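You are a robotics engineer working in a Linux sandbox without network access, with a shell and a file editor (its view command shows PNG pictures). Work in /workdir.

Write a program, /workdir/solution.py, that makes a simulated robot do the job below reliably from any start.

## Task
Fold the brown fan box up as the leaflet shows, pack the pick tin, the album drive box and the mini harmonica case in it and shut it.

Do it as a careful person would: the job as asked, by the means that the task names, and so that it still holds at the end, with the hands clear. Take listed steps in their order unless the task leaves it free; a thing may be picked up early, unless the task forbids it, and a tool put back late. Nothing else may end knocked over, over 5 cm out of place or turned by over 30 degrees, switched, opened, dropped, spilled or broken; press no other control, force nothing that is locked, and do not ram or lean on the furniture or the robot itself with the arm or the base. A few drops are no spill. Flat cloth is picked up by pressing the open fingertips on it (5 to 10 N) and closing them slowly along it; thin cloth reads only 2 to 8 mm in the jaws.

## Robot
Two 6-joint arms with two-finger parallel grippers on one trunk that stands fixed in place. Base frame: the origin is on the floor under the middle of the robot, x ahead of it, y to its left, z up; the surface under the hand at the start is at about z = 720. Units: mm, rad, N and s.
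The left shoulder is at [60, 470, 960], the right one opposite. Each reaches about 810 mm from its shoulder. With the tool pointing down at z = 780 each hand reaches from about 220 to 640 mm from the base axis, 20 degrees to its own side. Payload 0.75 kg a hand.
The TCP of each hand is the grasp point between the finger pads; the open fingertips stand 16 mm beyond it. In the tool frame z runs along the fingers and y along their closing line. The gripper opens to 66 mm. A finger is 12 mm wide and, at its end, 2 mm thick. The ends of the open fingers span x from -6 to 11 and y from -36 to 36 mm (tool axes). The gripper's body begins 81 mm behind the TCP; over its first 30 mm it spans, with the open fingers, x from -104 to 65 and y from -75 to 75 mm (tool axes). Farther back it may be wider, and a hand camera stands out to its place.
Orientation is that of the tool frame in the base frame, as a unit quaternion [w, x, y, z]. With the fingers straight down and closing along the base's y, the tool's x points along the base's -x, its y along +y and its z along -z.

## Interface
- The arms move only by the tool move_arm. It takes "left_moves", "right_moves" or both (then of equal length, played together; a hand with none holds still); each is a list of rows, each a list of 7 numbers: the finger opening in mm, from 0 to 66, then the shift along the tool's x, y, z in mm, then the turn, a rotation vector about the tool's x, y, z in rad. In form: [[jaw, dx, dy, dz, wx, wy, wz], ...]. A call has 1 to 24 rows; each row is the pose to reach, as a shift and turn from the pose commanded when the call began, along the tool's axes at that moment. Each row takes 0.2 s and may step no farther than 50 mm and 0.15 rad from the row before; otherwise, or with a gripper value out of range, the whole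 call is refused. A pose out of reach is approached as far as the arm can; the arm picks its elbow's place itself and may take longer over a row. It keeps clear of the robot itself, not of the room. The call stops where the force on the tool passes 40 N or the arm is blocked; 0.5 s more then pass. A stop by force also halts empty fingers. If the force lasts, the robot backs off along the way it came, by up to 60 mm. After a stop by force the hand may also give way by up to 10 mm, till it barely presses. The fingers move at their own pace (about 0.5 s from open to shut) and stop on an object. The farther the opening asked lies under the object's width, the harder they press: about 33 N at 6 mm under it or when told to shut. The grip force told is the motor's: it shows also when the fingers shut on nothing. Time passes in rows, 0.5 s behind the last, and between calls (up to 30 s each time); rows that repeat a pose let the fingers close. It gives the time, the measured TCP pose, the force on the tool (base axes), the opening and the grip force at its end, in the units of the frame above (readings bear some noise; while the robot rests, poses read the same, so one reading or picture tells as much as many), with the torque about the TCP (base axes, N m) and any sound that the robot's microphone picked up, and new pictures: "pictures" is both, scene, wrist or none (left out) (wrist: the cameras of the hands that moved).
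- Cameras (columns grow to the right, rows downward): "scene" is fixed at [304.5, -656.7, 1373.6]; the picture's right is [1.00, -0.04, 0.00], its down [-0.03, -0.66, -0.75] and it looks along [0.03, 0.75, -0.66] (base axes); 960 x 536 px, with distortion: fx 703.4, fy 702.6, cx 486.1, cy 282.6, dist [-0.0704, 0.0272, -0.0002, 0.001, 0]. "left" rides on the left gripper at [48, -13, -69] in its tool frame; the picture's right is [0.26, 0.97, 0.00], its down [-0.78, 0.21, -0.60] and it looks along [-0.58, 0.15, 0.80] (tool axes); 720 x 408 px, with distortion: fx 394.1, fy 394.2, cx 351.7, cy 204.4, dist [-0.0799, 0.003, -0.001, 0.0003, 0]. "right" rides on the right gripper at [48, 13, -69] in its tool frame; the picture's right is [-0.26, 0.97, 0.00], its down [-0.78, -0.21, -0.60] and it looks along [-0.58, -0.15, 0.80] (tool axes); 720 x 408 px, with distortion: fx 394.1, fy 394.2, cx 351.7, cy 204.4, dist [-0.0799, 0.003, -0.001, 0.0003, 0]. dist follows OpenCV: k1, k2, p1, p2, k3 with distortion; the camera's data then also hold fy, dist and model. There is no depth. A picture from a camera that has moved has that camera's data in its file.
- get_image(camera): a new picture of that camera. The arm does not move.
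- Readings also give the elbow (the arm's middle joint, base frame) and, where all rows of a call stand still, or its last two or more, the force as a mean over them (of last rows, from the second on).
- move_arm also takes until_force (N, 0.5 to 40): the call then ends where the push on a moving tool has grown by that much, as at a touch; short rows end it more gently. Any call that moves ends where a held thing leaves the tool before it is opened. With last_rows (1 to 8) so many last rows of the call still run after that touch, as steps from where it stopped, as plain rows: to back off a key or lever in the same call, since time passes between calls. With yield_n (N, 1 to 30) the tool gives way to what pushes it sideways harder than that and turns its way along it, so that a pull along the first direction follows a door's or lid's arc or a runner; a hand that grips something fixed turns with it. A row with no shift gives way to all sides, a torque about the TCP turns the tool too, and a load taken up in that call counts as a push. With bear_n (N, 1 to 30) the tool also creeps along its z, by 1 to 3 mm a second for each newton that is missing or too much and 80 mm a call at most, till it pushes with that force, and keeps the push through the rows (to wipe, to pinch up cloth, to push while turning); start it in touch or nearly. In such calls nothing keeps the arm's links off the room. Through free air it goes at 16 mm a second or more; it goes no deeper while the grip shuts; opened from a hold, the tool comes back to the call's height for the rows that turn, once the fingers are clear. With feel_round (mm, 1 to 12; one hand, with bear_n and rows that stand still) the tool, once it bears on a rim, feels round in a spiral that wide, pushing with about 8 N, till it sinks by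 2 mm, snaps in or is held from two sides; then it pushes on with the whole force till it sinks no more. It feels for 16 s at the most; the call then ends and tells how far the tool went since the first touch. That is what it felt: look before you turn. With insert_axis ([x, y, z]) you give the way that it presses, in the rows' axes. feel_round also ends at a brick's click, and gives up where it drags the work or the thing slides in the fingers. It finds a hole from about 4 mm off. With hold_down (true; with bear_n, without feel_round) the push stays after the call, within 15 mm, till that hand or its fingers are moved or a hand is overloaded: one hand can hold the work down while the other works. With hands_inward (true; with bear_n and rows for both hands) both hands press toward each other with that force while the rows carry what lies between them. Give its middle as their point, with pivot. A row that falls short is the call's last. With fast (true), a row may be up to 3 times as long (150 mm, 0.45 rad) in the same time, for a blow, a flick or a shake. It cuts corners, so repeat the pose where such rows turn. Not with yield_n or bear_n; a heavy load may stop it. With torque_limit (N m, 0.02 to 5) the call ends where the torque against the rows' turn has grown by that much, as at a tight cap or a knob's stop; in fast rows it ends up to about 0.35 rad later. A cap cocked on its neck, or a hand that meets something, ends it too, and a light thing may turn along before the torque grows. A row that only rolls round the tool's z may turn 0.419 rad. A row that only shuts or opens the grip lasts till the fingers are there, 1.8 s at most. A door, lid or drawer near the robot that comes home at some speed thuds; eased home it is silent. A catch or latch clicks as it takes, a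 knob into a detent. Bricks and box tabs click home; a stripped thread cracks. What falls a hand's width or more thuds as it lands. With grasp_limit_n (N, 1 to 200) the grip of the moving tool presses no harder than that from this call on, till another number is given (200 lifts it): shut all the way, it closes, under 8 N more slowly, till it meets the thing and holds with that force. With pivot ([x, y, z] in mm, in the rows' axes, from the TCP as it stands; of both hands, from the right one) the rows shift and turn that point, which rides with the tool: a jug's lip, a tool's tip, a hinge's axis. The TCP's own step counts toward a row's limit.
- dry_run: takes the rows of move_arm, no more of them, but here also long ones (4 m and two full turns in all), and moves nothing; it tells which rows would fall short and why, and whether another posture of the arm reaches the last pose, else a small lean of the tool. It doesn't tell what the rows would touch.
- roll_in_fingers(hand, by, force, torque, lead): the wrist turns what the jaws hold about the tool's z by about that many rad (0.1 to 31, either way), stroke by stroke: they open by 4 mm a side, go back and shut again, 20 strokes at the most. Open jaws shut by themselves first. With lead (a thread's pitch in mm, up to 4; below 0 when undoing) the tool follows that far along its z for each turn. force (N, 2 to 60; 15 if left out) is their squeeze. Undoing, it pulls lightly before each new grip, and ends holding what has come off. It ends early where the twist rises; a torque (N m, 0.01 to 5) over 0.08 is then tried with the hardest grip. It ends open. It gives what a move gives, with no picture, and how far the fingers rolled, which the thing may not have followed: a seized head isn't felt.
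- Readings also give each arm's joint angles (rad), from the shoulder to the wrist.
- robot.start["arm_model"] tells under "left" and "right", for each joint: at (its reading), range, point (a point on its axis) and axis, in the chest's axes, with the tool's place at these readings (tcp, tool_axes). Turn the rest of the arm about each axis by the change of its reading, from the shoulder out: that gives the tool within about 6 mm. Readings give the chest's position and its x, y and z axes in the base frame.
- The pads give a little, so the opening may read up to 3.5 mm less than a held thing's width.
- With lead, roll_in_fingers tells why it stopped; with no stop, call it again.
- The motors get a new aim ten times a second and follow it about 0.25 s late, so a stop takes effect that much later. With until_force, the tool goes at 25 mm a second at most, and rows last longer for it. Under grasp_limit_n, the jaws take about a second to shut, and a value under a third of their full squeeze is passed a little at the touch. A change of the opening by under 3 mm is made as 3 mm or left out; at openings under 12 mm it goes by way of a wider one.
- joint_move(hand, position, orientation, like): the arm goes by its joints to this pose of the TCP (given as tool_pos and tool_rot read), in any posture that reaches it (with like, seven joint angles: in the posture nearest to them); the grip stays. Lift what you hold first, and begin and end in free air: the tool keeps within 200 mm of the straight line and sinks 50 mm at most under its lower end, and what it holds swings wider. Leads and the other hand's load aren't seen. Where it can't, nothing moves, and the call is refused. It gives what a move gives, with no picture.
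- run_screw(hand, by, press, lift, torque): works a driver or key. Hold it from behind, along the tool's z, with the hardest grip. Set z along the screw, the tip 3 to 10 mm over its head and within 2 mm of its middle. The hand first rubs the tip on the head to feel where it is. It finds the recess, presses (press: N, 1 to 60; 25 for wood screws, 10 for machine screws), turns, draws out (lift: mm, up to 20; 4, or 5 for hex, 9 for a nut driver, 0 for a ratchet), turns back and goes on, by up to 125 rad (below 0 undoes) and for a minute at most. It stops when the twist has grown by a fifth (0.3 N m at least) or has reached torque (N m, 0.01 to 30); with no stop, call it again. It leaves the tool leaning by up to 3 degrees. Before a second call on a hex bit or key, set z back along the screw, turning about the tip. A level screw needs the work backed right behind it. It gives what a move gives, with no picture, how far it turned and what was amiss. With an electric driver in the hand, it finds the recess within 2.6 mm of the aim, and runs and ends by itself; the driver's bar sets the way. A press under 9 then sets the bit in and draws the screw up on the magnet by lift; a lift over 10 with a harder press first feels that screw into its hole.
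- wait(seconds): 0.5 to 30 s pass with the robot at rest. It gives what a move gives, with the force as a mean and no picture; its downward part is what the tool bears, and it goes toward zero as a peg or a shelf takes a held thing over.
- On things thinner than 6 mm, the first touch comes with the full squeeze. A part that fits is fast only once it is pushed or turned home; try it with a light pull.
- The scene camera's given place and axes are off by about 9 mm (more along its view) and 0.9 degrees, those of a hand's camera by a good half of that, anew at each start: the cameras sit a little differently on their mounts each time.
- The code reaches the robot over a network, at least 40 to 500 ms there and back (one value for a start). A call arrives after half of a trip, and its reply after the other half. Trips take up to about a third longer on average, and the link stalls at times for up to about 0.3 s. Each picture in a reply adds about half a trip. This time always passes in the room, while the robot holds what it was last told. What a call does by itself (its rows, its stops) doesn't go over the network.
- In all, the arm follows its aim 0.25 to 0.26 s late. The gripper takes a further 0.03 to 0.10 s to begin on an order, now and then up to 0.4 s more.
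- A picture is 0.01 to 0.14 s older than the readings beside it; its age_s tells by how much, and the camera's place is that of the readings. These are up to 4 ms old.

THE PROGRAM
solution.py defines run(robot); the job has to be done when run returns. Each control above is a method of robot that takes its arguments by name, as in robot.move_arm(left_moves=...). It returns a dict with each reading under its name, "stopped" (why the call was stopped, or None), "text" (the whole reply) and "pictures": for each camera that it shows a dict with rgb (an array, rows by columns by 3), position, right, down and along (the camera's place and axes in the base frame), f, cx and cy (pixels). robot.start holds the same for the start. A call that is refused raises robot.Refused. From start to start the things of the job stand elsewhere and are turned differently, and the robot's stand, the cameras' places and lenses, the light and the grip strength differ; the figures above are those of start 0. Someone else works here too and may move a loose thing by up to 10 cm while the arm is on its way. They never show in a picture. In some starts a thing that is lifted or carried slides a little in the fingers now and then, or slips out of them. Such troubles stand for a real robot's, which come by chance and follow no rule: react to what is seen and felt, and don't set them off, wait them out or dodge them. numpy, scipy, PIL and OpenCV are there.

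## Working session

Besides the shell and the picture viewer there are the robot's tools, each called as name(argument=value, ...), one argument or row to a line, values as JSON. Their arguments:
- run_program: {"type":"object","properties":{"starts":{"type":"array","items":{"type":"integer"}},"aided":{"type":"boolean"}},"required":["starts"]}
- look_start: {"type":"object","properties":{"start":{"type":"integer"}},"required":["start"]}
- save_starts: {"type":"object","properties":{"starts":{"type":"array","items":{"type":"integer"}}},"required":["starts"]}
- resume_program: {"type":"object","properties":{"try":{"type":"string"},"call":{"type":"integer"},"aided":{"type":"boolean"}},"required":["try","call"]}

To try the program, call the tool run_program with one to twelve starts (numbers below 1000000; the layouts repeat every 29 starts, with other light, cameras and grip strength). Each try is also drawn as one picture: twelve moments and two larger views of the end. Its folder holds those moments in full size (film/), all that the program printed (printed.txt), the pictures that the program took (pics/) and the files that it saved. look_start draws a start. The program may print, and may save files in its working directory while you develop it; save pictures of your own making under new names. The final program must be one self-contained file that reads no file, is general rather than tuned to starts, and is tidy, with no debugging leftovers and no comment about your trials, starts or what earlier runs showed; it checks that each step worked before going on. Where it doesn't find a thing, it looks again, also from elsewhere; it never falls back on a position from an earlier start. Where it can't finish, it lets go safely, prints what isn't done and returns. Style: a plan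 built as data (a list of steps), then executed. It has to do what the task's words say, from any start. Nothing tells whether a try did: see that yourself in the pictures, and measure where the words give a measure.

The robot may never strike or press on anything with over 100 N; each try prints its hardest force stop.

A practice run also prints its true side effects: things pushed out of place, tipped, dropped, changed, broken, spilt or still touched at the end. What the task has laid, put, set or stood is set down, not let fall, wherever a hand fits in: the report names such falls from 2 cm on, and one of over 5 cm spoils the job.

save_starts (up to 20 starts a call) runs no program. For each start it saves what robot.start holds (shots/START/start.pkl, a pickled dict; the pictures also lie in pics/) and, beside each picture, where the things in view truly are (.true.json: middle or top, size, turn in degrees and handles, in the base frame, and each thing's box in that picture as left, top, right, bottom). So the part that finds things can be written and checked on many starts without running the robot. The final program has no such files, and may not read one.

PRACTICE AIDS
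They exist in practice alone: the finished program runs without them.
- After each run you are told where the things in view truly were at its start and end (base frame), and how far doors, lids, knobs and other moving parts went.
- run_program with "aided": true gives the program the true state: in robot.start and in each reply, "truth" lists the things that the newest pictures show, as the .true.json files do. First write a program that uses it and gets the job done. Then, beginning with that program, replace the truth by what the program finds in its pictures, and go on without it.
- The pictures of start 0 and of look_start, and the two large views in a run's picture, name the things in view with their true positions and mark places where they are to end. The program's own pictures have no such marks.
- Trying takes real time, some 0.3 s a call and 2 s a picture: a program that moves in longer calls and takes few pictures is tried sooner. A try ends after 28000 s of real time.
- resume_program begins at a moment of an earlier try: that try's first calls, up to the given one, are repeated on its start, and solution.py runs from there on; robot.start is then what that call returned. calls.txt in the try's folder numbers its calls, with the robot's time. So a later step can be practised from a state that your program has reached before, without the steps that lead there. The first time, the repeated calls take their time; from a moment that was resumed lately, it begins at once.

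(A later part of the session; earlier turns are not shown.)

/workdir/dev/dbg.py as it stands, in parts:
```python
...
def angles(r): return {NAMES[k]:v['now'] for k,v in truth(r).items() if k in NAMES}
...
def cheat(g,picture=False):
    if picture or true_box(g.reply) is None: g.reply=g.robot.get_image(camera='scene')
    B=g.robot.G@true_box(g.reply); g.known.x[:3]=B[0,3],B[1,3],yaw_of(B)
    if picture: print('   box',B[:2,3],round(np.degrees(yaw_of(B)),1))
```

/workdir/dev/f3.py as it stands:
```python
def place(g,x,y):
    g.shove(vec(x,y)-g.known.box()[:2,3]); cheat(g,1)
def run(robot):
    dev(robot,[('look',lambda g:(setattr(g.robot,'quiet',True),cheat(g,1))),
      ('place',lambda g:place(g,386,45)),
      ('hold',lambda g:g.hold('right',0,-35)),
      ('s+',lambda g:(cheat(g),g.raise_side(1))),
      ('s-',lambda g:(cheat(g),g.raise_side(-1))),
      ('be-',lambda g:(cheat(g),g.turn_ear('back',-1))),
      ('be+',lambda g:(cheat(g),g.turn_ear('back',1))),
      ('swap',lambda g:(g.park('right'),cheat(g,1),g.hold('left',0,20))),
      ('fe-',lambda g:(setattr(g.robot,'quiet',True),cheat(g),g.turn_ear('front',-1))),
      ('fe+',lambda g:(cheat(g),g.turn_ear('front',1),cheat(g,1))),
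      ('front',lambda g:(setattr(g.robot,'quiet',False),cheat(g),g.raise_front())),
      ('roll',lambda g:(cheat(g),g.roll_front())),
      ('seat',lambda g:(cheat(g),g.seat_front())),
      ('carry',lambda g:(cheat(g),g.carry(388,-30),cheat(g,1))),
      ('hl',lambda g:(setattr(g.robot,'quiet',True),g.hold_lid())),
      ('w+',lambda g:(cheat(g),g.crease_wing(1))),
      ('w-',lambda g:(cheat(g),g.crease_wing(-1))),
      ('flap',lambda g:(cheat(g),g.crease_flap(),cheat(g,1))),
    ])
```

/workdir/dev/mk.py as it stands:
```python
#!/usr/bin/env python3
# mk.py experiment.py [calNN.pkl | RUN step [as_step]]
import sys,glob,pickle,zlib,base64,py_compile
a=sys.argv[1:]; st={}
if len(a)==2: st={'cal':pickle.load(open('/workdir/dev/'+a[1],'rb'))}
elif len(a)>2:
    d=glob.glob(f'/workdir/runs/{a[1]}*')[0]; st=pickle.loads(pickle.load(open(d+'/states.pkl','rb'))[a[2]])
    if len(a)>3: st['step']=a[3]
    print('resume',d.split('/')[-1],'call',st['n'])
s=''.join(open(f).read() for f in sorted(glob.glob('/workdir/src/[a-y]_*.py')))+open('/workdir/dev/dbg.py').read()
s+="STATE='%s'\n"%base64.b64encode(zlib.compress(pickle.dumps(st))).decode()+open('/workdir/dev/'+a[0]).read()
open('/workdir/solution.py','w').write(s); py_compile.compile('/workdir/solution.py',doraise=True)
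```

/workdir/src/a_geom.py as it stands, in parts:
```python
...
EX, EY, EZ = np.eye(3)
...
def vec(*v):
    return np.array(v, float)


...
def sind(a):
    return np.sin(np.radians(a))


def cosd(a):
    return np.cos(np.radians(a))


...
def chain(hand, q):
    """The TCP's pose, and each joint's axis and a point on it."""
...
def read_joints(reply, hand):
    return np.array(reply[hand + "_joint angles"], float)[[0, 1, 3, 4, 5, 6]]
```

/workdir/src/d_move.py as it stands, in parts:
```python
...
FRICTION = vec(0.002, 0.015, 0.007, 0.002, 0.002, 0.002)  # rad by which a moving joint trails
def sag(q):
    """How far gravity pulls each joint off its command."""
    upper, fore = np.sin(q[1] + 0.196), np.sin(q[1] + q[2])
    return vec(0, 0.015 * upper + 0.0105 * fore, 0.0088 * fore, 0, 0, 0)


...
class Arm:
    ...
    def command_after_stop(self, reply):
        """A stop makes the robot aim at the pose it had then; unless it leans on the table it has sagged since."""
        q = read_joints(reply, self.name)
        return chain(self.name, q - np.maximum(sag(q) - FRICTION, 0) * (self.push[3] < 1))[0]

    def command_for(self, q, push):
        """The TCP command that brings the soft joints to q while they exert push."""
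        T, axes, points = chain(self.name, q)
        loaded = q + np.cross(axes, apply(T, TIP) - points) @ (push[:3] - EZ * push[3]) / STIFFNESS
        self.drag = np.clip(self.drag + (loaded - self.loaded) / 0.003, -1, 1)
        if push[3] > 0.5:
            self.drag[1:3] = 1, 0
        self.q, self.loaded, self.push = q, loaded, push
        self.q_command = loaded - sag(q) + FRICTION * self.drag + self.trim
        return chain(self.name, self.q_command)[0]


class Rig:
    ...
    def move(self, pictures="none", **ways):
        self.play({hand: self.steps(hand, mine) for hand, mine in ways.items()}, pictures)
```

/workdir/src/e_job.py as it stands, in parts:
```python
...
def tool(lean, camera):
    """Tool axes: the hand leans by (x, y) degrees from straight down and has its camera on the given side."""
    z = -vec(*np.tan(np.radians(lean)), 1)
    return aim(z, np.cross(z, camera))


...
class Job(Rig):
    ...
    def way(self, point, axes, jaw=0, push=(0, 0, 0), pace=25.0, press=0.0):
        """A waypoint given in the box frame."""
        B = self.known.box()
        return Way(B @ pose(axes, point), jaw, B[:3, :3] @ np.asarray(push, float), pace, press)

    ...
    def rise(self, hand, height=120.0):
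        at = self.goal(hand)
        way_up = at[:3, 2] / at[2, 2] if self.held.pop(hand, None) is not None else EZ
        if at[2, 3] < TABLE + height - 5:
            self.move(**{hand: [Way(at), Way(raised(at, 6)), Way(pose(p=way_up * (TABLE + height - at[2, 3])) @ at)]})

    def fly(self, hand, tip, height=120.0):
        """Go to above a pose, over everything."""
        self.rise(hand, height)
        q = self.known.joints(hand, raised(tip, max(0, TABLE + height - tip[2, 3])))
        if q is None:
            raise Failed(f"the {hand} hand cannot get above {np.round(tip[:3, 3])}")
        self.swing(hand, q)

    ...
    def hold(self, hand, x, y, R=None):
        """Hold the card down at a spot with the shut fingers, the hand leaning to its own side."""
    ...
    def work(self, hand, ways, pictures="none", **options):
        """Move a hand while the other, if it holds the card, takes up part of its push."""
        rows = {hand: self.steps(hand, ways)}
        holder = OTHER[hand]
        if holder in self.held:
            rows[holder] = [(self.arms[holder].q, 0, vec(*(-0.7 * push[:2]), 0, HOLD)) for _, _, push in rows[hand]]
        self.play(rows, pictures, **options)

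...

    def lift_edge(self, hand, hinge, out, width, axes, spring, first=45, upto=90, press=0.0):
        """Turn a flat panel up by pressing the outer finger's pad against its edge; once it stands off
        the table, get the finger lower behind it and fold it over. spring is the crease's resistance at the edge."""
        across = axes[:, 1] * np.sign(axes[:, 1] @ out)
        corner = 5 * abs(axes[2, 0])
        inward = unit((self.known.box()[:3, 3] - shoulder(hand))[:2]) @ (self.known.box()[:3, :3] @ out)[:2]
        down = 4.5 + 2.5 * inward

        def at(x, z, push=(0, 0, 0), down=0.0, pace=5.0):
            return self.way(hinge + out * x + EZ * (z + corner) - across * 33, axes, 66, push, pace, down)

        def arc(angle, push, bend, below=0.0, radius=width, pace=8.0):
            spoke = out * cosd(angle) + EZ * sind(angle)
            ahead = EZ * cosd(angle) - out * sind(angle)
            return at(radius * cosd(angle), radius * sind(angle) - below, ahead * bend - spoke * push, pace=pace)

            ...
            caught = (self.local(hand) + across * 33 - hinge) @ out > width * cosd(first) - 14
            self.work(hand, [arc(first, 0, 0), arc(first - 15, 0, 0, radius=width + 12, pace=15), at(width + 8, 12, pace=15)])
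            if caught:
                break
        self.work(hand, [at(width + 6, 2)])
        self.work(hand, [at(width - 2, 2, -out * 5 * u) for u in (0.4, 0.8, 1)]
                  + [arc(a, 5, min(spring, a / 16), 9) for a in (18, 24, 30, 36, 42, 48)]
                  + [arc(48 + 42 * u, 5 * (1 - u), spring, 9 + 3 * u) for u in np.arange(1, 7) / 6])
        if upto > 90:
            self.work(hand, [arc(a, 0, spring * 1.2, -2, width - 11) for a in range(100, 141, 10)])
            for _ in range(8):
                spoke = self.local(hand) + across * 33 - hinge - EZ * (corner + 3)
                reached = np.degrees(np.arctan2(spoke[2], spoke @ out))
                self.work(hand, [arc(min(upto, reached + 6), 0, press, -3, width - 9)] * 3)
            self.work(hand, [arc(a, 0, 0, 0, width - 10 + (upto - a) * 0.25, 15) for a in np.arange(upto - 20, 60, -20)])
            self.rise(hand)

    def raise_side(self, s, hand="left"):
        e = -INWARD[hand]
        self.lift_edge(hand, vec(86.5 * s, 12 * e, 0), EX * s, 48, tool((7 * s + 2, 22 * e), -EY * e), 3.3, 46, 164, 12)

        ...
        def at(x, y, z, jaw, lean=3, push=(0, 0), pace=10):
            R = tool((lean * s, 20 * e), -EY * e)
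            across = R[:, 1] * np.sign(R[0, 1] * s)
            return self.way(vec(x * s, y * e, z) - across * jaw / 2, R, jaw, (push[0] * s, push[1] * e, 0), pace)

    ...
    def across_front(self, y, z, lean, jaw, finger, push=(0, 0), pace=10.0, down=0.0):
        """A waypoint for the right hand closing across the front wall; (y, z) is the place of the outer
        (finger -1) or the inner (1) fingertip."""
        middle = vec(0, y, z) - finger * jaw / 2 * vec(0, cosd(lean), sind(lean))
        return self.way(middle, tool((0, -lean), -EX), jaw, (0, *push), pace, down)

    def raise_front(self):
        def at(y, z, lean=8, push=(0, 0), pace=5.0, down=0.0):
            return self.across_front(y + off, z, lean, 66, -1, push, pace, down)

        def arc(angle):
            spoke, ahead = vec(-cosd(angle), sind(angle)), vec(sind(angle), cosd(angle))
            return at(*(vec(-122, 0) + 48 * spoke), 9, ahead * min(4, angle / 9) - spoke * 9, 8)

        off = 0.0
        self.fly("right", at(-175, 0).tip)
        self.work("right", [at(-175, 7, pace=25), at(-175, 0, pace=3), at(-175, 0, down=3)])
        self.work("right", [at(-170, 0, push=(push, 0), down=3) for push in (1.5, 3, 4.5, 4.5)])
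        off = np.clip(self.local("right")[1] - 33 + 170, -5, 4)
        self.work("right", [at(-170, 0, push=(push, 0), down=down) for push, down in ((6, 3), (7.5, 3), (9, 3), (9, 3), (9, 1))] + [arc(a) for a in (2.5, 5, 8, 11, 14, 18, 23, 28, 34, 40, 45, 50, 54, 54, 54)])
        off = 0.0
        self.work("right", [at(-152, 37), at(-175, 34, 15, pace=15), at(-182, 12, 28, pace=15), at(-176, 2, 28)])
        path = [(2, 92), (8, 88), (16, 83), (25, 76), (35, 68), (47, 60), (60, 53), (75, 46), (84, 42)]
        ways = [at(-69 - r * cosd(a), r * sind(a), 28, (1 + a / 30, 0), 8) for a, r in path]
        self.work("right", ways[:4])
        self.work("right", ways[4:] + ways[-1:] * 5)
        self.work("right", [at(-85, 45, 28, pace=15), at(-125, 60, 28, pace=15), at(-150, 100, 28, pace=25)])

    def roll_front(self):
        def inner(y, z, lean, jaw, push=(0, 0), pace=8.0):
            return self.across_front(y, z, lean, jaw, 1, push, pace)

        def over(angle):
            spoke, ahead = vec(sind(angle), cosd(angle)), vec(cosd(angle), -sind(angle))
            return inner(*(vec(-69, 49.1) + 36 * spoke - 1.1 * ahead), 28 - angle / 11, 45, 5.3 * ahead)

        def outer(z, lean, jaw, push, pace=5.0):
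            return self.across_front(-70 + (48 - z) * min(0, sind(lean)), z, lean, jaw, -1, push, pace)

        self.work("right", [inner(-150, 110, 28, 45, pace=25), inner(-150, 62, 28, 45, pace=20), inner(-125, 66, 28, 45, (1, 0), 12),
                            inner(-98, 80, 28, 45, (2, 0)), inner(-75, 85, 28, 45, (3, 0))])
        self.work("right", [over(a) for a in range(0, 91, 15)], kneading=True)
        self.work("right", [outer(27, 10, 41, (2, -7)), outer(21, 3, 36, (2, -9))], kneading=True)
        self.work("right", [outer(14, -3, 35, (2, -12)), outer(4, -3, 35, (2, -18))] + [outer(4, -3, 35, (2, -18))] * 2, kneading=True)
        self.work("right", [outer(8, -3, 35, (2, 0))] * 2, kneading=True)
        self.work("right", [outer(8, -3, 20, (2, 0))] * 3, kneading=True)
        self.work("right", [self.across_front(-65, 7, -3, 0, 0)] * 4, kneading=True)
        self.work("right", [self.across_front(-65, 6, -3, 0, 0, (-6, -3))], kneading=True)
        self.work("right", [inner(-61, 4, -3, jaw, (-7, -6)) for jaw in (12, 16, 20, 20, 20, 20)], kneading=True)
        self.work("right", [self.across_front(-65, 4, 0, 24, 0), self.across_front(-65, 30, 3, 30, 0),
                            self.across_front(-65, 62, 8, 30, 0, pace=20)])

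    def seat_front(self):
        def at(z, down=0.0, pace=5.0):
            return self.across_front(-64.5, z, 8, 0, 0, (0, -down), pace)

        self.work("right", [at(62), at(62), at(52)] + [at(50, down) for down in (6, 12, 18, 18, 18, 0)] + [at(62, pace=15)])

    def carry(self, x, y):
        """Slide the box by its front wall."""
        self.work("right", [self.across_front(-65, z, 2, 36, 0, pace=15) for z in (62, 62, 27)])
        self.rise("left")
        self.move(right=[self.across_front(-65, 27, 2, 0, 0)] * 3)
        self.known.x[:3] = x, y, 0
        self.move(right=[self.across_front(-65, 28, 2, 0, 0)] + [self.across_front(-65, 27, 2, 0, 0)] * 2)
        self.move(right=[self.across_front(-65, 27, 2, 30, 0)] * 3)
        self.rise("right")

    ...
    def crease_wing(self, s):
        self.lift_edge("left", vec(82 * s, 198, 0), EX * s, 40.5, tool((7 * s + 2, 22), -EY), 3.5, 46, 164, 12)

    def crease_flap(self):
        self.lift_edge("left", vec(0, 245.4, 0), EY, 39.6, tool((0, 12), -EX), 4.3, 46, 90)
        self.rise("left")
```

```bash
cd /workdir && python3 - <<'E'
s=open('src/e_job.py').read()
a=s.index('        if upto > 90:\n'); b=s.index('    def raise_side')
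s=s[:a]+'''        if press:
            reach = width - 13
            firm = spring * width / reach
            self.work(hand, [arc(a, 0, firm, -2, reach) for a in range(100, 141, 10)])
            end = -reach * cosd(25), reach * sind(25) + 2
            self.work(hand, [at(*end, -out * 1.5 - EZ * force, pace=8) for force in np.linspace(firm, press, 5)]
                      + [at(*end, -EZ * press)] * 26)
            self.work(hand, [arc(a, 0, 0, 0, reach + (160 - a) * 0.25, 15) for a in (145, 125, 105, 85, 65)])
        self.rise(hand)

'''+s[b:]
s=s.replace("spring, first=45, upto=90, press=0.0):","spring, press=0.0):")
s=s.replace("        across = axes[:, 1] * np.sign(axes[:, 1] @ out)\n","        across, first = axes[:, 1] * np.sign(axes[:, 1] @ out), 46\n")
s=s.replace("3.3, 46, 164, 12)","3.3, 13)").replace("3.5, 46, 164, 12)","3.5, 10)").replace('''4.3, 46, 90)
        self.rise("left")
''','''4.3)
''')
s=s.replace('''                            self.across_front(-65, 62, 8, 30, 0, pace=20)])
''','''                            self.across_front(-65, 66, 8, 30, 0, pace=20)])
        self.arms["right"].find_command(self.reply)
''')
open('src/e_job.py','w').write(s)
s=open('src/d_move.py').read()
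s=s.replace('''    def command_for(self, q, push):''','''    def find_command(self, reply):
        """Work out what the robot aims at from where the free arm has come to rest."""
        q = read_joints(reply, self.name)
        self.command = chain(self.name, q - sag(q) + FRICTION * self.drag)[0]

    def command_for(self, q, push):''')
s=s.replace("(self.push[3] < 1))[0]","(self.push[3] - self.push[2] < 5))[0]")
open('src/d_move.py','w').write(s)
E
head -c 2500 runs/050_start17/printed.txt; python3 dev/mk.py f3.py 050 roll
```

```text
== front @ 75
77 r [  -1 -145    4] e[-1 -3 -1] F[-5 -6 12] w66 |  
78 r [  -1 -143    4] e[-1 -6 -1] F[ -8 -15  18] w66 |  
79 r [  -1 -124   40] e[-1 -1 -4] F[ -7 -20   9] w66 | inner=29 top=16 
80 r [   0 -147   18] e[0 0 1] F[-4 -3  4] w66 | inner=10 top=3 
81 r [   1 -113   46] e[ 1 -5 -2] F[ 1 -2 -4] w66 | inner=24 top=14 front=11 
82 r [ -1 -42  59] e[-1  2  2] F[ -6 -10   5] w66 | inner=11 top=4 front=90 fe+=91 
83 r [   2 -121  116] e[2 0 0] F[ 7  5 -3] w66 | fe+=89 front=46 
== roll @ 83
84 r [ -6 -88  74] e[-6  7  0] F[-6 -6  1] w45 | inner=13 top=6 front=86 
85 r [-10 -52  38] e[-10   2  -5] F[-9 -6  6] w46 | top=74 inner=28 front=88 
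86 r [ -4 -53  16] e[-4 -1 -6] F[3 3 1] w36 | inner=40 front=91 top=99 fe+=91 stopped in row 5 (right hand): the held thing left the tool; the commanded pose is now the measured one
87 r [ -4 -53  16] e[-4 -1 -6] F[-6 -9  4] w36 |  
88 r [  1 -54  10] e[1 1 7] F[11 13 -1] w35 | inner=48 box[2 0] 0 stopped in row 3 (right hand): the held thing left the tool; the commanded pose is now the measured one
89 r [ -3 -57   2] e[-3 -2 -1] F[-4 -9 15] w35 | inner=51 fe-=91 fe+=90 
90 r [ -1 -56   7] e[-1 -2  0] F[ -3  -7 -12] w36 | inner=49 front=88 top=97 box[ 2 -1] 1 
91 r [ -1 -61   8] e[-1  1  1] F[ 12  13 -10] w22 | inner=78 top=86 back=1 box[3 0] 1 tilt 1 
92 r [  0 -67  11] e[ 0 -2  4] F[ 9 11 -9] w8 | front=90 inner=110 top=70 box[3 0] 1 tilt 1 
93 r [ -4 -69  10] e[-4 -4  4] F[-8  1 -2] w8 |  box[ 0 -2] 0 tilt 1 
94 r [ -3 -76   7] e[-3 -5  3] F[ 9 21 -6] w21 | inner=100 top=80 back=0 box[ 0 -2] 1 heard: click, click 
95 r [  2 -62  73] e[ 2  3 11] F[10 11 -2] w28 | inner=98 box[ 0 -2] 0 
== seat @ 95
96 r [  2 -64  71] e[2 0 9] F[ 1  1 -5] w0 |  
== carry @ 96
97 r [  1 -64  38] e[ 1  1 11] F[ 0 -1  2] w36 |  
98 l [  1  87 129] e[ 1 -3  9] F[ 6 -5 -4] w0 |  
99 r [ -2 -65  36] e[-2  0  9] F[-7 -8  3] w9 | top=83 back=-2 box[-1  3] 1 tilt 2 
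100 r [  1 -60  37] e[ 1  5 10] F[ 4  4 -1] w9 |  box[1 8] 1 tilt 3 
101 r [  1 -60  37] e[ 1  5 10] F[ 6  6 -2] w30 | inner=96 back=-0 box[0 7] 1 
102 r [ -1 -64 130] e[-1  1 10] F[ 0  0 -4] w30 |  box[0 7] 1 
   box [387.9 -22.9] 1.1
== hl @ 103
== w+ @ 106
110 l [ 73 201  39] e[-5  3  3] F[16 -1  0] w66 | w+=53 
111 l [ 98 198  18] e[-1  0 -1] F[-8  3  3] w66 | w+=23 
113 l [ 45 197  34] e[-5 -1 -1] F[13 -5 -6] w66 | w+=99 box[1 1] 1 
114 l [ 24 197  27] e[-4 -1  0] F[ 9 -3  0] w66 | w+=143 box[1 1] 1 
115 l [ -5 193  11] e[-27  -5 -14] F[ 0 -1  3] w66 | w+=86 box[1 1] 1 
1resume 050_start17 call 83
```

```bash
cd /workdir && python3 - <<'E'
s=open('src/e_job.py').read()
s=s.replace("at(-175, 0, down=3)])","at(-175, 0, down=1.5)])").replace("push=(push, 0), down=3) for push in (1.5, 3, 4.5, 4.5)","push=(push, 0), down=1.5) for push in (1.5, 3, 4.5, 4.5)")
s=s.replace("+ 170, -5, 4)","+ 170, -2.5, 4)").replace("((6, 3), (7.5, 3), (9, 3), (9, 3), (9, 1))","((6, 1.5), (7.5, 1.5), (9, 1.5), (9, 1.5), (9, 1))")
open('src/e_job.py','w').write(s)
s=open('src/d_move.py').read()
s=s.replace('''        return chain(self.name, q - np.maximum(sag(q) - FRICTION, 0) * (self.push[3] - self.push[2] < 5))[0]''','''        return chain(self.name, q - sag(q) * 0.6 * (self.push[3] < 5))[0]''')
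open('src/d_move.py','w').write(s)
E
python3 dev/mk.py f3.py 049 front
```

```text
resume 049_start17 call 75
```

resume_program(
  try="049_start17",
  call=75,
  aided=true,
)

```text
start 17: the program ran to its end; ended at 310 s after 64 calls; force stops 0; side effects: fan box lid is still touched; picture: runs/051_start17/film.png
truly, at the start (base frame, mm): brown fan box middle [441.0, 89.0, 722.0], turned 8.0 degrees; pick tin middle [438.0, -224.0, 732.0], turned 85.0 degrees; brown fan box inside top [441.0, 90.0, 723.0], turned 8.0 degrees; album drive box middle [364.0, -223.0, 733.0], turned 89.0 degrees; mini harmonica case middle [294.0, -222.0, 734.0], turned 94.0 degrees; folded tour t-shirt middle [431.0, -441.0, 772.0], turned -90.0 degrees; folded tour t-shirt middle [427.0, -439.0, 751.0], turned -89.0 degrees; merchandise tray middle [366.0, -223.0, 725.0], turned 89.0 degrees; folded tour t-shirt middle [427.0, -445.0, 730.0], turned -91.0 degrees; brown fan box left side middle [332.0, 72.0, 722.0], turned to 0.0 degrees (shut 90.0, open 0.0); brown fan box left front ear middle [346.0, -21.0, 722.0], turned to -0.0 degrees (shut 90.0, open 0.0); brown fan box left back ear middle [318.0, 164.0, 721.0], turned to 0.0 degrees (shut 90.0, open 0.0); brown fan box front wall middle [455.0, -4.0, 722.0], turned to -0.0 degrees (shut 90.0, open 0.0); brown fan box wall top middle [459.0, -31.0, 722.0], turned to -0.0 degrees (shut 90.0, open 0.0); brown fan box inner wall middle [463.0, -57.0, 722.0], turned to 0.0 degrees (shut 90.0, open 0.0); brown fan box back wall middle [428.0, 181.0, 722.0], turned to 0.2 degrees (shut 90.0, open 0.0)
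truly, at the end (base frame, mm): brown fan box middle [375.0, -25.0, 722.0], turned -3.0 degrees; pick tin middle [438.0, -224.0, 732.0], turned 85.0 degrees; album drive box middle [364.0, -223.0, 733.0], turned 89.0 degrees; mini harmonica case middle [294.0, -222.0, 734.0], turned 94.0 degrees; brown fan box lid middle [384.0, 156.0, 721.0], turned to 0.1 degrees (shut 90.0, open 0.0); brown fan box back wall middle [380.0, 69.0, 721.0], turned to -0.1 degrees (shut 90.0, open 0.0); brown fan box right lid wing middle [462.0, 156.0, 739.0], turned to 101.6 degrees (shut 90.0, open 0.0); brown fan box right back ear middle [437.0, 39.0, 745.0], turned to 89.2 degrees (shut 90.0, open 0.0); brown fan box left lid wing middle [303.0, 163.0, 739.0], turned to 93.0 degrees (shut 90.0, open 0.0); brown fan box left back ear middle [320.0, 44.0, 745.0], turned to 88.4 degrees (shut 90.0, open 0.0); brown fan box lid flap middle [387.0, 233.0, 736.0], turned to 48.7 degrees (shut 90.0, open 0.0); brown fan box right side middle [461.0, -29.0, 746.0], turned to 91.5 degrees (shut 90.0, open 0.0); brown fan box left side middle [290.0, -21.0, 746.0], turned to 91.5 degrees (shut 90.0, open 0.0); brown fan box wall top middle [372.0, -91.0, 770.0], turned to 82.6 degrees (shut 90.0, open 0.0); brown fan box front wall middle [372.0, -94.0, 746.0], turned to 89.5 degrees (shut 90.0, open 0.0); tour t-shirt middle [370.0, 462.0, 757.0], its own corners (two of the hem, then the upper outer ends) [[361.0, 378.0, 722.0], [342.0, 469.0, 722.0], [471.0, 479.0, 721.0], [295.0, 405.0, 721.0]], the middle of its top edge [439.0, 550.0, 727.0], 17% lying open
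truly, parts that move: brown fan box left side turns from 90 (shut) to 0 (open) degrees: 0 at the start, 0 to 91.9 on the way, 91.5 at the end; brown fan box left front ear turns from 90 (shut) to 0 (open) degrees: -0 at the start, -0 to 92 on the way, 89.6 at the end; brown fan box left back ear turns from 90 (shut) to 0 (open) degrees: 0 at the start, 0 to 88.6 on the way, 88.4 at the end; brown fan box front wall turns from 90 (shut) to 0 (open) degrees: -0 at the start, -0.2 to 90.5 on the way, 89.5 at the end; brown fan box wall top turns from 90 (shut) to 0 (open) degrees: -0 at the start, -0 to 98.5 on the way, 82.6 at the end; brown fan box inner wall turns from 90 (shut) to 0 (open) degrees: 0 at the start, 0 to 109.9 on the way, 96.4 at the end; brown fan box back wall turns from 90 (shut) to 0 (open) degrees: 0.2 at the start, -1.4 to 0.3 on the way, -0.1 at the end; brown fan box right back ear turns from 90 (shut) to 0 (open) degrees: 89.5 at the start, 89.2 to 89.5 on the way, 89.2 at the end
 e[-1 -4 -1] F[6 8 2] w35 | inner=55 stopped in row 3 (right hand): the held thing left the tool; the commanded pose is now the measured one
89 r [  1 -57   2] e[ 1 -3 -1] F[ 1 -2 24] w34 | fe+=90 fe-=90 
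90 r [  1 -58   5] e[ 1 -3 -2] F[ -9 -13  -8] w36 | inner=54 front=88 top=96 
91 r [  1 -60   6] e[ 1  2 -1] F[ 5  5 -2] w21 | inner=78 top=86 
92 r [  2 -66   8] e[ 2 -1  1] F[ 9  9 -6] w8 | front=90 inner=110 top=70 
93 r [ -2 -68   7] e[-2 -3  1] F[-5  3  2] w8 |  
94 r [ -1 -76   4] e[-1 -5 -1] F[ 9 21 -5] w22 | inner=99 top=81 heard: click, click 
95 r [  1 -63  69] e[1 2 3] F[10 10 -4] w31 | inner=98 
== seat @ 95
96 r [  1 -66  61] e[ 1 -2 -1] F[ 1  0 -6] w0 |  
== carry @ 96
97 r [  1 -67  29] e[ 1 -2  2] F[1 1 2] w36 |  
98 l [  2  87 131] e[ 3 -3 11] F[ 6 -5 -4] w0 |  
99 r [  0 -68  27] e[ 0 -3  0] F[-2 -3  5] w8 | top=83 back=-1 box[-1  0] 0 tilt 2 
100 r [  1 -63  27] e[1 2 0] F[7 8 0] w8 |  box[0 5] 1 tilt 3 
101 r [  1 -64  27] e[1 1 0] F[ 2  3 -3] w31 |  box[0 5] 1 
102 r [  0 -67 121] e[ 0 -2  1] F[ 0  1 -4] w31 |  box[0 5] 1 
   box [387.7 -25.1] 0.9
== hl @ 103
106 r [ -4 143   3] e[-4 -2 -1] F[-1  0 14] w0 | back=-0 box[-2 -3] 0 
== w+ @ 106
110 l [ 74 201  39] e[-5  3  3] F[15 -1  2] w66 | w+=54 
111 l [ 97 198  18] e[-2  0 -1] F[-8  4  3] w66 | w+=24 
113 l [ 45 197  35] e[-5 -1 -1] F[11 -3 -7] w66 | w+=100 box[2 1] 1 
114 l [ 22 196  25] e[-8 -2 -2] F[ 9 -4  0] w66 | w+=150 box[2 1] 1 
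115 l [ 17 197  14] e[-9 -1 -7] F[-3 -1  7] w65 | w+=172 box[2 0] 1 
117 l [ 71 199  55] e[-1  1  1] F[-8  4  1] w66 | w+=102 box[2 0] 1 
== w- @ 118
122 l [-77 206  30] e[ 4  8 -4] F[-15   3   1] w66 | w-=37 box[-13  -3] -5 
123 l [-104  198   15] e[-2  0 -2] F[2 0 2] w66 | w-=14 box[-13  -3] -5 
125 l [-49 201  33] e[4 3 0] F[-9  3  5] w66 | w-=86 box[-12  -2] -5 
126 l [-26 201  24] e[ 6  3 -1] F[-6  2  6] w66 | w-=141 box[-12  -2] -5 
127 l [-32 203  12] e[-4  5 -7] F[ 2 -1  6] w65 | w-=159 box[-12  -2] -5 
129 l [-74 199  53] e[1 1 2] F[ 5 -4 -4] w66 | w-=93 box[-12  -2] -5 
== flap @ 130
134 l [ -3 246  33] e[-3  1 -2] F[-6 14  0] w66 | flap=42 box[0 4] -0 
135 l [ -1 264  19] e[-1 -1  0] F[ 1 -2  3] w66 | flap=17 box[0 3] -0 
137 l [ -3 213  34] e[-3 -4  0] F[-7 10  6] w66 | flap=98 box[0 3] -0 
138 l [  1 217 121] e[1 0 1] F[-1  0 -5] w66 | flap=49 box[0 3] -0 
   box [375.7 -28. ] -3.1
== end @ 139
{'s+': 92, 'fe+': 90, 'be+': 90, 's-': 92, 'be-': 89, 'fe-': 90, 'inner': 98, 'top': 83, 'front': 90, 'back': 0, 'w+': 102, 'w-': 93, 'flap': 49}
```

```bash
cd /workdir && head -c 1500 runs/051_start17/printed.txt
```

```text
== front @ 75
77 r [  -1 -144    4] e[-1 -2  0] F[-5 -6 10] w66 |  
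78 r [   0 -140    5] e[ 0 -3  0] F[ -8 -15  15] w66 |  
79 r [   0 -124   40] e[ 0 -4 -4] F[ -8 -20  11] w66 | inner=34 top=13 
80 r [   0 -147   18] e[ 0 -1  1] F[-4 -3  3] w66 | inner=13 top=1 
81 r [  -1 -111   44] e[-1 -3 -3] F[ 1 -3 -6] w66 | inner=28 top=11 front=12 
82 r [ -2 -41  59] e[-2  3  2] F[ -8 -13   6] w66 | inner=14 top=2 front=90 fe+=91 
83 r [   1 -120  116] e[1 0 1] F[ 7  5 -3] w66 | fe+=89 front=46 
== roll @ 83
84 r [ -7 -88  74] e[-7  6  0] F[-7 -6  2] w45 | inner=16 top=4 front=85 
85 r [-10 -53  36] e[-10   2  -6] F[-9 -5  6] w46 | top=68 inner=34 front=90 
86 r [ -4 -54  16] e[-4 -2 -6] F[2 2 1] w36 | inner=40 top=98 fe+=91 stopped in row 5 (right hand): the held thing left the tool; the commanded pose is now the measured one
87 r [ -5 -53  16] e[-5 -1 -6] F[ -8 -12   6] w36 |  
88 r [ -1 -58   2] e[-1 -4 -1] F[6 8 2] w35 | inner=55 stopped in row 3 (right hand): the held thing left the tool; the commanded pose is now the measured one
89 r [  1 -57   2] e[ 1 -3 -1] F[ 1 -2 24] w34 | fe+=90 fe-=90 
90 r [  1 -58   5] e[ 1 -3 -2] F[ -9 -13  -8] w36 | inner=54 front=88 top=96 
91 r [  1 -60   6] e[ 1  2 -1] F[ 5  5 -2] w21 | inner=78 top=86 
92 r [  2 -66   8] e[ 2 -1  1] F[ 9  9 -6] w8 | front=90 inner=110 top=70 
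93 r [ -2 -68   7] e[-2 -3  1] F[-5  3  2] w8 |  
94 r [ -1 -76   4] e[-1 -5 -1] F[ 9 21 -5] w22 | inner=99 top=81 heard: click, click 
95 r [  1 -63  69] e[1 2 3] F[10 10 -
```

```bash
cd /workdir && python3 - <<'E'
s=open('src/e_job.py').read()
a=s.index('    def seat_front'); b=s.index('    def carry')
s=s[:a]+s[b:]
s+='''
    def behind_lid(self, point, lean, push=(0, 0), pace=12.0):
        """A waypoint (y, z) for the shut left fingers, the hand leaning back from the lid."""
        return self.way((0, *point), tool((0, lean), -EY), 0, (0, *push), pace)

    def on_lid(self, back, lid, along, lean, push=0.0, pace=12.0):
        """The same for a place on the lid's outside, with the two creases at these angles."""
        spoke, normal = vec(cosd(back + lid), sind(back + lid)), vec(-sind(back + lid), cosd(back + lid))
        hinge = vec(69 + 48 * cosd(back), 1.2 + 48 * sind(back))
        return self.behind_lid(hinge + spoke * along - normal * (1.2 + 5 * abs(normal @ (cosd(lean), -sind(lean)))),
                               lean, normal * push, pace)

    def raise_back(self):
        def arc(angle, radius, push=2.0):
            spoke, ahead = vec(cosd(angle), sind(angle)), vec(-sind(angle), cosd(angle))
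            return self.behind_lid(vec(69, 5) + spoke * radius, 40, (ahead * 0.55 - spoke) * push)

        self.fly("left", arc(0, 215).tip, 90)
        self.work("left", [self.behind_lid((284, 20), 40, pace=25), arc(0, 205, 0), arc(0, 186, 1)]
                  + [arc(a, 185) for a in (3, 7, 12, 18, 25, 32, 40, 48, 56, 62)])
        self.work("left", [arc(55, 200, 0), arc(40, 225, 0), self.behind_lid((270, 70), 55, pace=25)])
        self.work("left", [self.behind_lid((215, 70), 55, pace=20), self.on_lid(45, 6, 105, 55, 1)])
        self.work("left", [self.on_lid(a, 12, 100, 55 - (a - 50) / 4, 1.3) for a in (55, 65, 75, 85)] + [self.on_lid(90, 20, 100, 45, 1.8)] * 6)
        self.work("left", [self.on_lid(a, 0, 105, 55, 0, 25) for a in (80, 60, 42)] + [self.behind_lid((250, 140), 45, pace=25)])

    def before_flap(self, point, push=(0, 0), pace=8.0):
        return self.way((0, *point), tool((0, -40), -EX), 0, (0, *push), pace)

    def shut(self):
        self.fly("right", self.before_flap((-90, 36)).tip)
        self.move(right=[self.before_flap((-90, 38), pace=25), self.before_flap((-73, 38))])
        self.fly("left", self.behind_lid((250, 140), 50).tip)
        self.move(left=[self.on_lid(42, 3, 112, 55, 0, 25)] + [self.on_lid(a, 10, 115 - (a - 50) / 3, 55 - (a - 50) / 4, 1.3) for a in (55, 65, 75, 85)])
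        self.move(left=[self.on_lid(90, lid, 100 - (lid - 15), 45, 2) for lid in (15, 25, 35, 42)])
        self.move("wrist", left=[self.on_lid(90, lid, 73 + (lid - 42) / 3, 42, 2.5, 8) for lid in (48, 54, 60, 64, 64)])
        self.move("wrist", right=[self.before_flap((-100, 55), pace=15), self.before_flap((-98, 82), pace=15), self.before_flap((-86, 82))])
        self.move(right=[self.before_flap(p, (f, 0), 5) for p, f in (((-81, 76), 1), ((-75, 69), 2))])
        self.move("wrist", right=[self.before_flap(p, (f, 0), 5) for p, f in (((-66, 62), 3), ((-54, 58), 4), ((-54, 58), 4))])
        self.move("wrist", left=[self.on_lid(90, lid, 81, 42, 4, 4) for lid in (68, 72, 76, 79, 79)])
        self.move(right=[self.before_flap((-64, 60)), self.before_flap((-100, 80), pace=20), self.before_flap((-140, 120), pace=25)])
        self.move(left=[self.on_lid(90, lid, 81, 42, f, 4) for lid, f in ((84, 5), (90, 7), (90, 10), (90, 10), (90, 10))])
        self.move(left=[self.on_lid(90, 90, 81, 42), self.behind_lid((0, 120), 42, pace=25)])
'''
open('src/e_job.py','w').write(s)
s=open('dev/f3.py').read()
s=s.replace("      ('seat',lambda g:(cheat(g),g.seat_front())),\n","")
s=s.replace("""g.crease_flap(),cheat(g,1))),
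""","""g.crease_flap(),cheat(g,1))),
      ('hb',lambda g:(setattr(g.robot,'quiet',False),g.hold('right',0,-10))),
      ('back',lambda g:(cheat(g),g.raise_back(),cheat(g,1))),
      ('shut',lambda g:(g.shut(),g.robot.wait(seconds=10),cheat(g,1))),
""")
open('dev/f3.py','w').write(s)
E
python3 dev/mk.py f3.py 051 end hb
```

```text
resume 051_start17 call 139
```

resume_program(
  try="051_start17",
  call=139,
  aided=true,
)

```text
start 17: the program ran to its end; ended at 334 s after 9 calls; force stops 1, the hardest at 40 N; side effects: fan box flap is still touched; picture: runs/052_start17/film.png
truly, at the start (base frame, mm): brown fan box middle [441.0, 89.0, 722.0], turned 8.0 degrees; pick tin middle [438.0, -224.0, 732.0], turned 85.0 degrees; brown fan box inside top [441.0, 90.0, 723.0], turned 8.0 degrees; album drive box middle [364.0, -223.0, 733.0], turned 89.0 degrees; mini harmonica case middle [294.0, -222.0, 734.0], turned 94.0 degrees; folded tour t-shirt middle [431.0, -441.0, 772.0], turned -90.0 degrees; folded tour t-shirt middle [427.0, -439.0, 751.0], turned -89.0 degrees; merchandise tray middle [366.0, -223.0, 725.0], turned 89.0 degrees; folded tour t-shirt middle [427.0, -445.0, 730.0], turned -91.0 degrees; brown fan box left side middle [332.0, 72.0, 722.0], turned to 0.0 degrees (shut 90.0, open 0.0); brown fan box left front ear middle [346.0, -21.0, 722.0], turned to -0.0 degrees (shut 90.0, open 0.0); brown fan box left back ear middle [318.0, 164.0, 721.0], turned to 0.0 degrees (shut 90.0, open 0.0); brown fan box front wall middle [455.0, -4.0, 722.0], turned to -0.0 degrees (shut 90.0, open 0.0); brown fan box wall top middle [459.0, -31.0, 722.0], turned to -0.0 degrees (shut 90.0, open 0.0); brown fan box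 inner wall middle [463.0, -57.0, 722.0], turned to 0.0 degrees (shut 90.0, open 0.0); brown fan box back wall middle [428.0, 181.0, 722.0], turned to 0.2 degrees (shut 90.0, open 0.0)
truly, at the end (base frame, mm): brown fan box middle [373.0, -58.0, 722.0], turned -3.0 degrees; mini harmonica case middle [294.0, -222.0, 734.0], turned 94.0 degrees; brown fan box lid flap middle [386.0, 189.0, 771.0], turned to 63.0 degrees (shut 90.0, open 0.0); brown fan box left back ear middle [318.0, 11.0, 745.0], turned to 88.2 degrees (shut 90.0, open 0.0); brown fan box back wall middle [378.0, 34.0, 726.0], turned to 10.5 degrees (shut 90.0, open 0.0); brown fan box right back ear middle [435.0, 5.0, 745.0], turned to 89.0 degrees (shut 90.0, open 0.0); brown fan box inner wall middle [370.0, -121.0, 746.0], turned to 87.4 degrees (shut 90.0, open 0.0); brown fan box front wall middle [369.0, -128.0, 746.0], turned to 89.4 degrees (shut 90.0, open 0.0); brown fan box left side middle [287.0, -54.0, 746.0], turned to 91.5 degrees (shut 90.0, open 0.0); brown fan box wall top middle [370.0, -124.0, 770.0], turned to 91.8 degrees (shut 90.0, open 0.0); brown fan box right side middle [459.0, -63.0, 746.0], turned to 91.5 degrees (shut 90.0, open 0.0); brown fan box lid middle [382.0, 121.0, 741.0], turned to -0.6 degrees (shut 90.0, open 0.0); brown fan box right lid wing middle [461.0, 117.0, 759.0], turned to 101.6 degrees (shut 90.0, open 0.0); brown fan box left lid wing middle [301.0, 125.0, 759.0], turned to 93.0 degrees (shut 90.0, open 0.0); merchandise tray middle [366.0, -223.0, 725.0], turned 89.0 degrees; tour t-shirt middle [370.0, 450.0, 747.0], its own corners (two of the hem, then the upper outer ends) [[357.0, 373.0, 722.0], [343.0, 467.0, 723.0], [471.0, 479.0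, 721.0], [293.0, 404.0, 721.0]], the middle of its top edge [434.0, 556.0, 725.0], 19% lying open
truly, parts that move: brown fan box left side turns from 90 (shut) to 0 (open) degrees: 0 at the start, 0 to 91.9 on the way, 91.5 at the end; brown fan box left front ear turns from 90 (shut) to 0 (open) degrees: -0 at the start, -0 to 92 on the way, 89.6 at the end; brown fan box left back ear turns from 90 (shut) to 0 (open) degrees: 0 at the start, 0 to 88.6 on the way, 88.2 at the end; brown fan box front wall turns from 90 (shut) to 0 (open) degrees: -0 at the start, -0.2 to 90.5 on the way, 89.4 at the end; brown fan box wall top turns from 90 (shut) to 0 (open) degrees: -0 at the start, -0 to 98.5 on the way, 91.8 at the end; brown fan box inner wall turns from 90 (shut) to 0 (open) degrees: 0 at the start, 0 to 109.9 on the way, 87.4 at the end; brown fan box back wall turns from 90 (shut) to 0 (open) degrees: 0.2 at the start, -1.4 to 43.7 on the way, 10.5 at the end; brown fan box right back ear turns from 90 (shut) to 0 (open) degrees: 89.5 at the start, 89 to 89.5 on the way, 89 at the end
== hb @ 139
141 r [ -4  88 119] e[ 1  2 -1] F[ 6 11 -4] w0 |  
143 r [ 0 -5  8] e[0 5 4] F[ 1  3 22] w0 | inner=94 top=85 box[0 1] 0 tilt 3 
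== back @ 143
144 l [ -1 284  89] e[-1  0 -1] F[2 0 3] w66 | inner=92 top=88 box[ 0 -1] -0 tilt 3 
145 l [ -2 191 144] e[ -2  35 -24] F[-1  1 -4] w0 | flap=62 inner=89 top=90 lid=14 back=32 box[-1 -3] -0 tilt 1 
146 l [ -3 155 168] e[-3 -1  0] F[ 0  2 -4] w0 | flap=67 back=44 box[-1 -3] -0 tilt 1 
147 l [  0 271  66] e[ 0  1 -4] F[-5  1  3] w0 | flap=49 inner=88 top=91 back=10 lid=-2 box[-2 -3] 0 tilt 1 
148 l [  4 220  70] e[  4  47 -43] F[-1  1  2] w0 | flap=80 lid=-1 box[ -1 -23] -0 stopped in row 5 (right hand): the force on the tool passed its limit at 40 N (the readings are from after the stop); the commanded pose is now the measured one
                              ~~~~~~~~~~~~^^
  File "solution.py", line 837, in raise_back
    self.work("left", [self.behind_lid((215, 70), 55, pace=20), self.on_lid(45, 6, 105, 55, 1)])
    ~~~~~~~~~^^^^^^^^^^^^^^^^^^^^^^^^^^^^^^^^^^^^^^^^^^^^^^^^^^^^^^^^^^^^^^^^^^^^^^^^^^^^^^^^^^^
  File "solution.py", line 655, in work
    self.play(rows, pictures, **options)
    ~~~~~~~~~^^^^^^^^^^^^^^^^^^^^^^^^^^^
  File "solution.py", line 558, in play
    raise Failed(f"the arm was stopped: {trouble}")
<run_path>.Failed: the arm was stopped: stopped in row 5 (right hand): the force on the tool passed its limit at 40 N (the readings are from after the stop); the commanded pose is now the measured one

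{'s+': 92, 'fe+': 90, 'be+': 90, 's-': 92, 'be-': 89, 'fe-': 90, 'inner': 88, 'top': 91, 'front': 90, 'back': 10, 'w+': 102, 'w-': 93, 'flap': 80, 'lid': -1}
```

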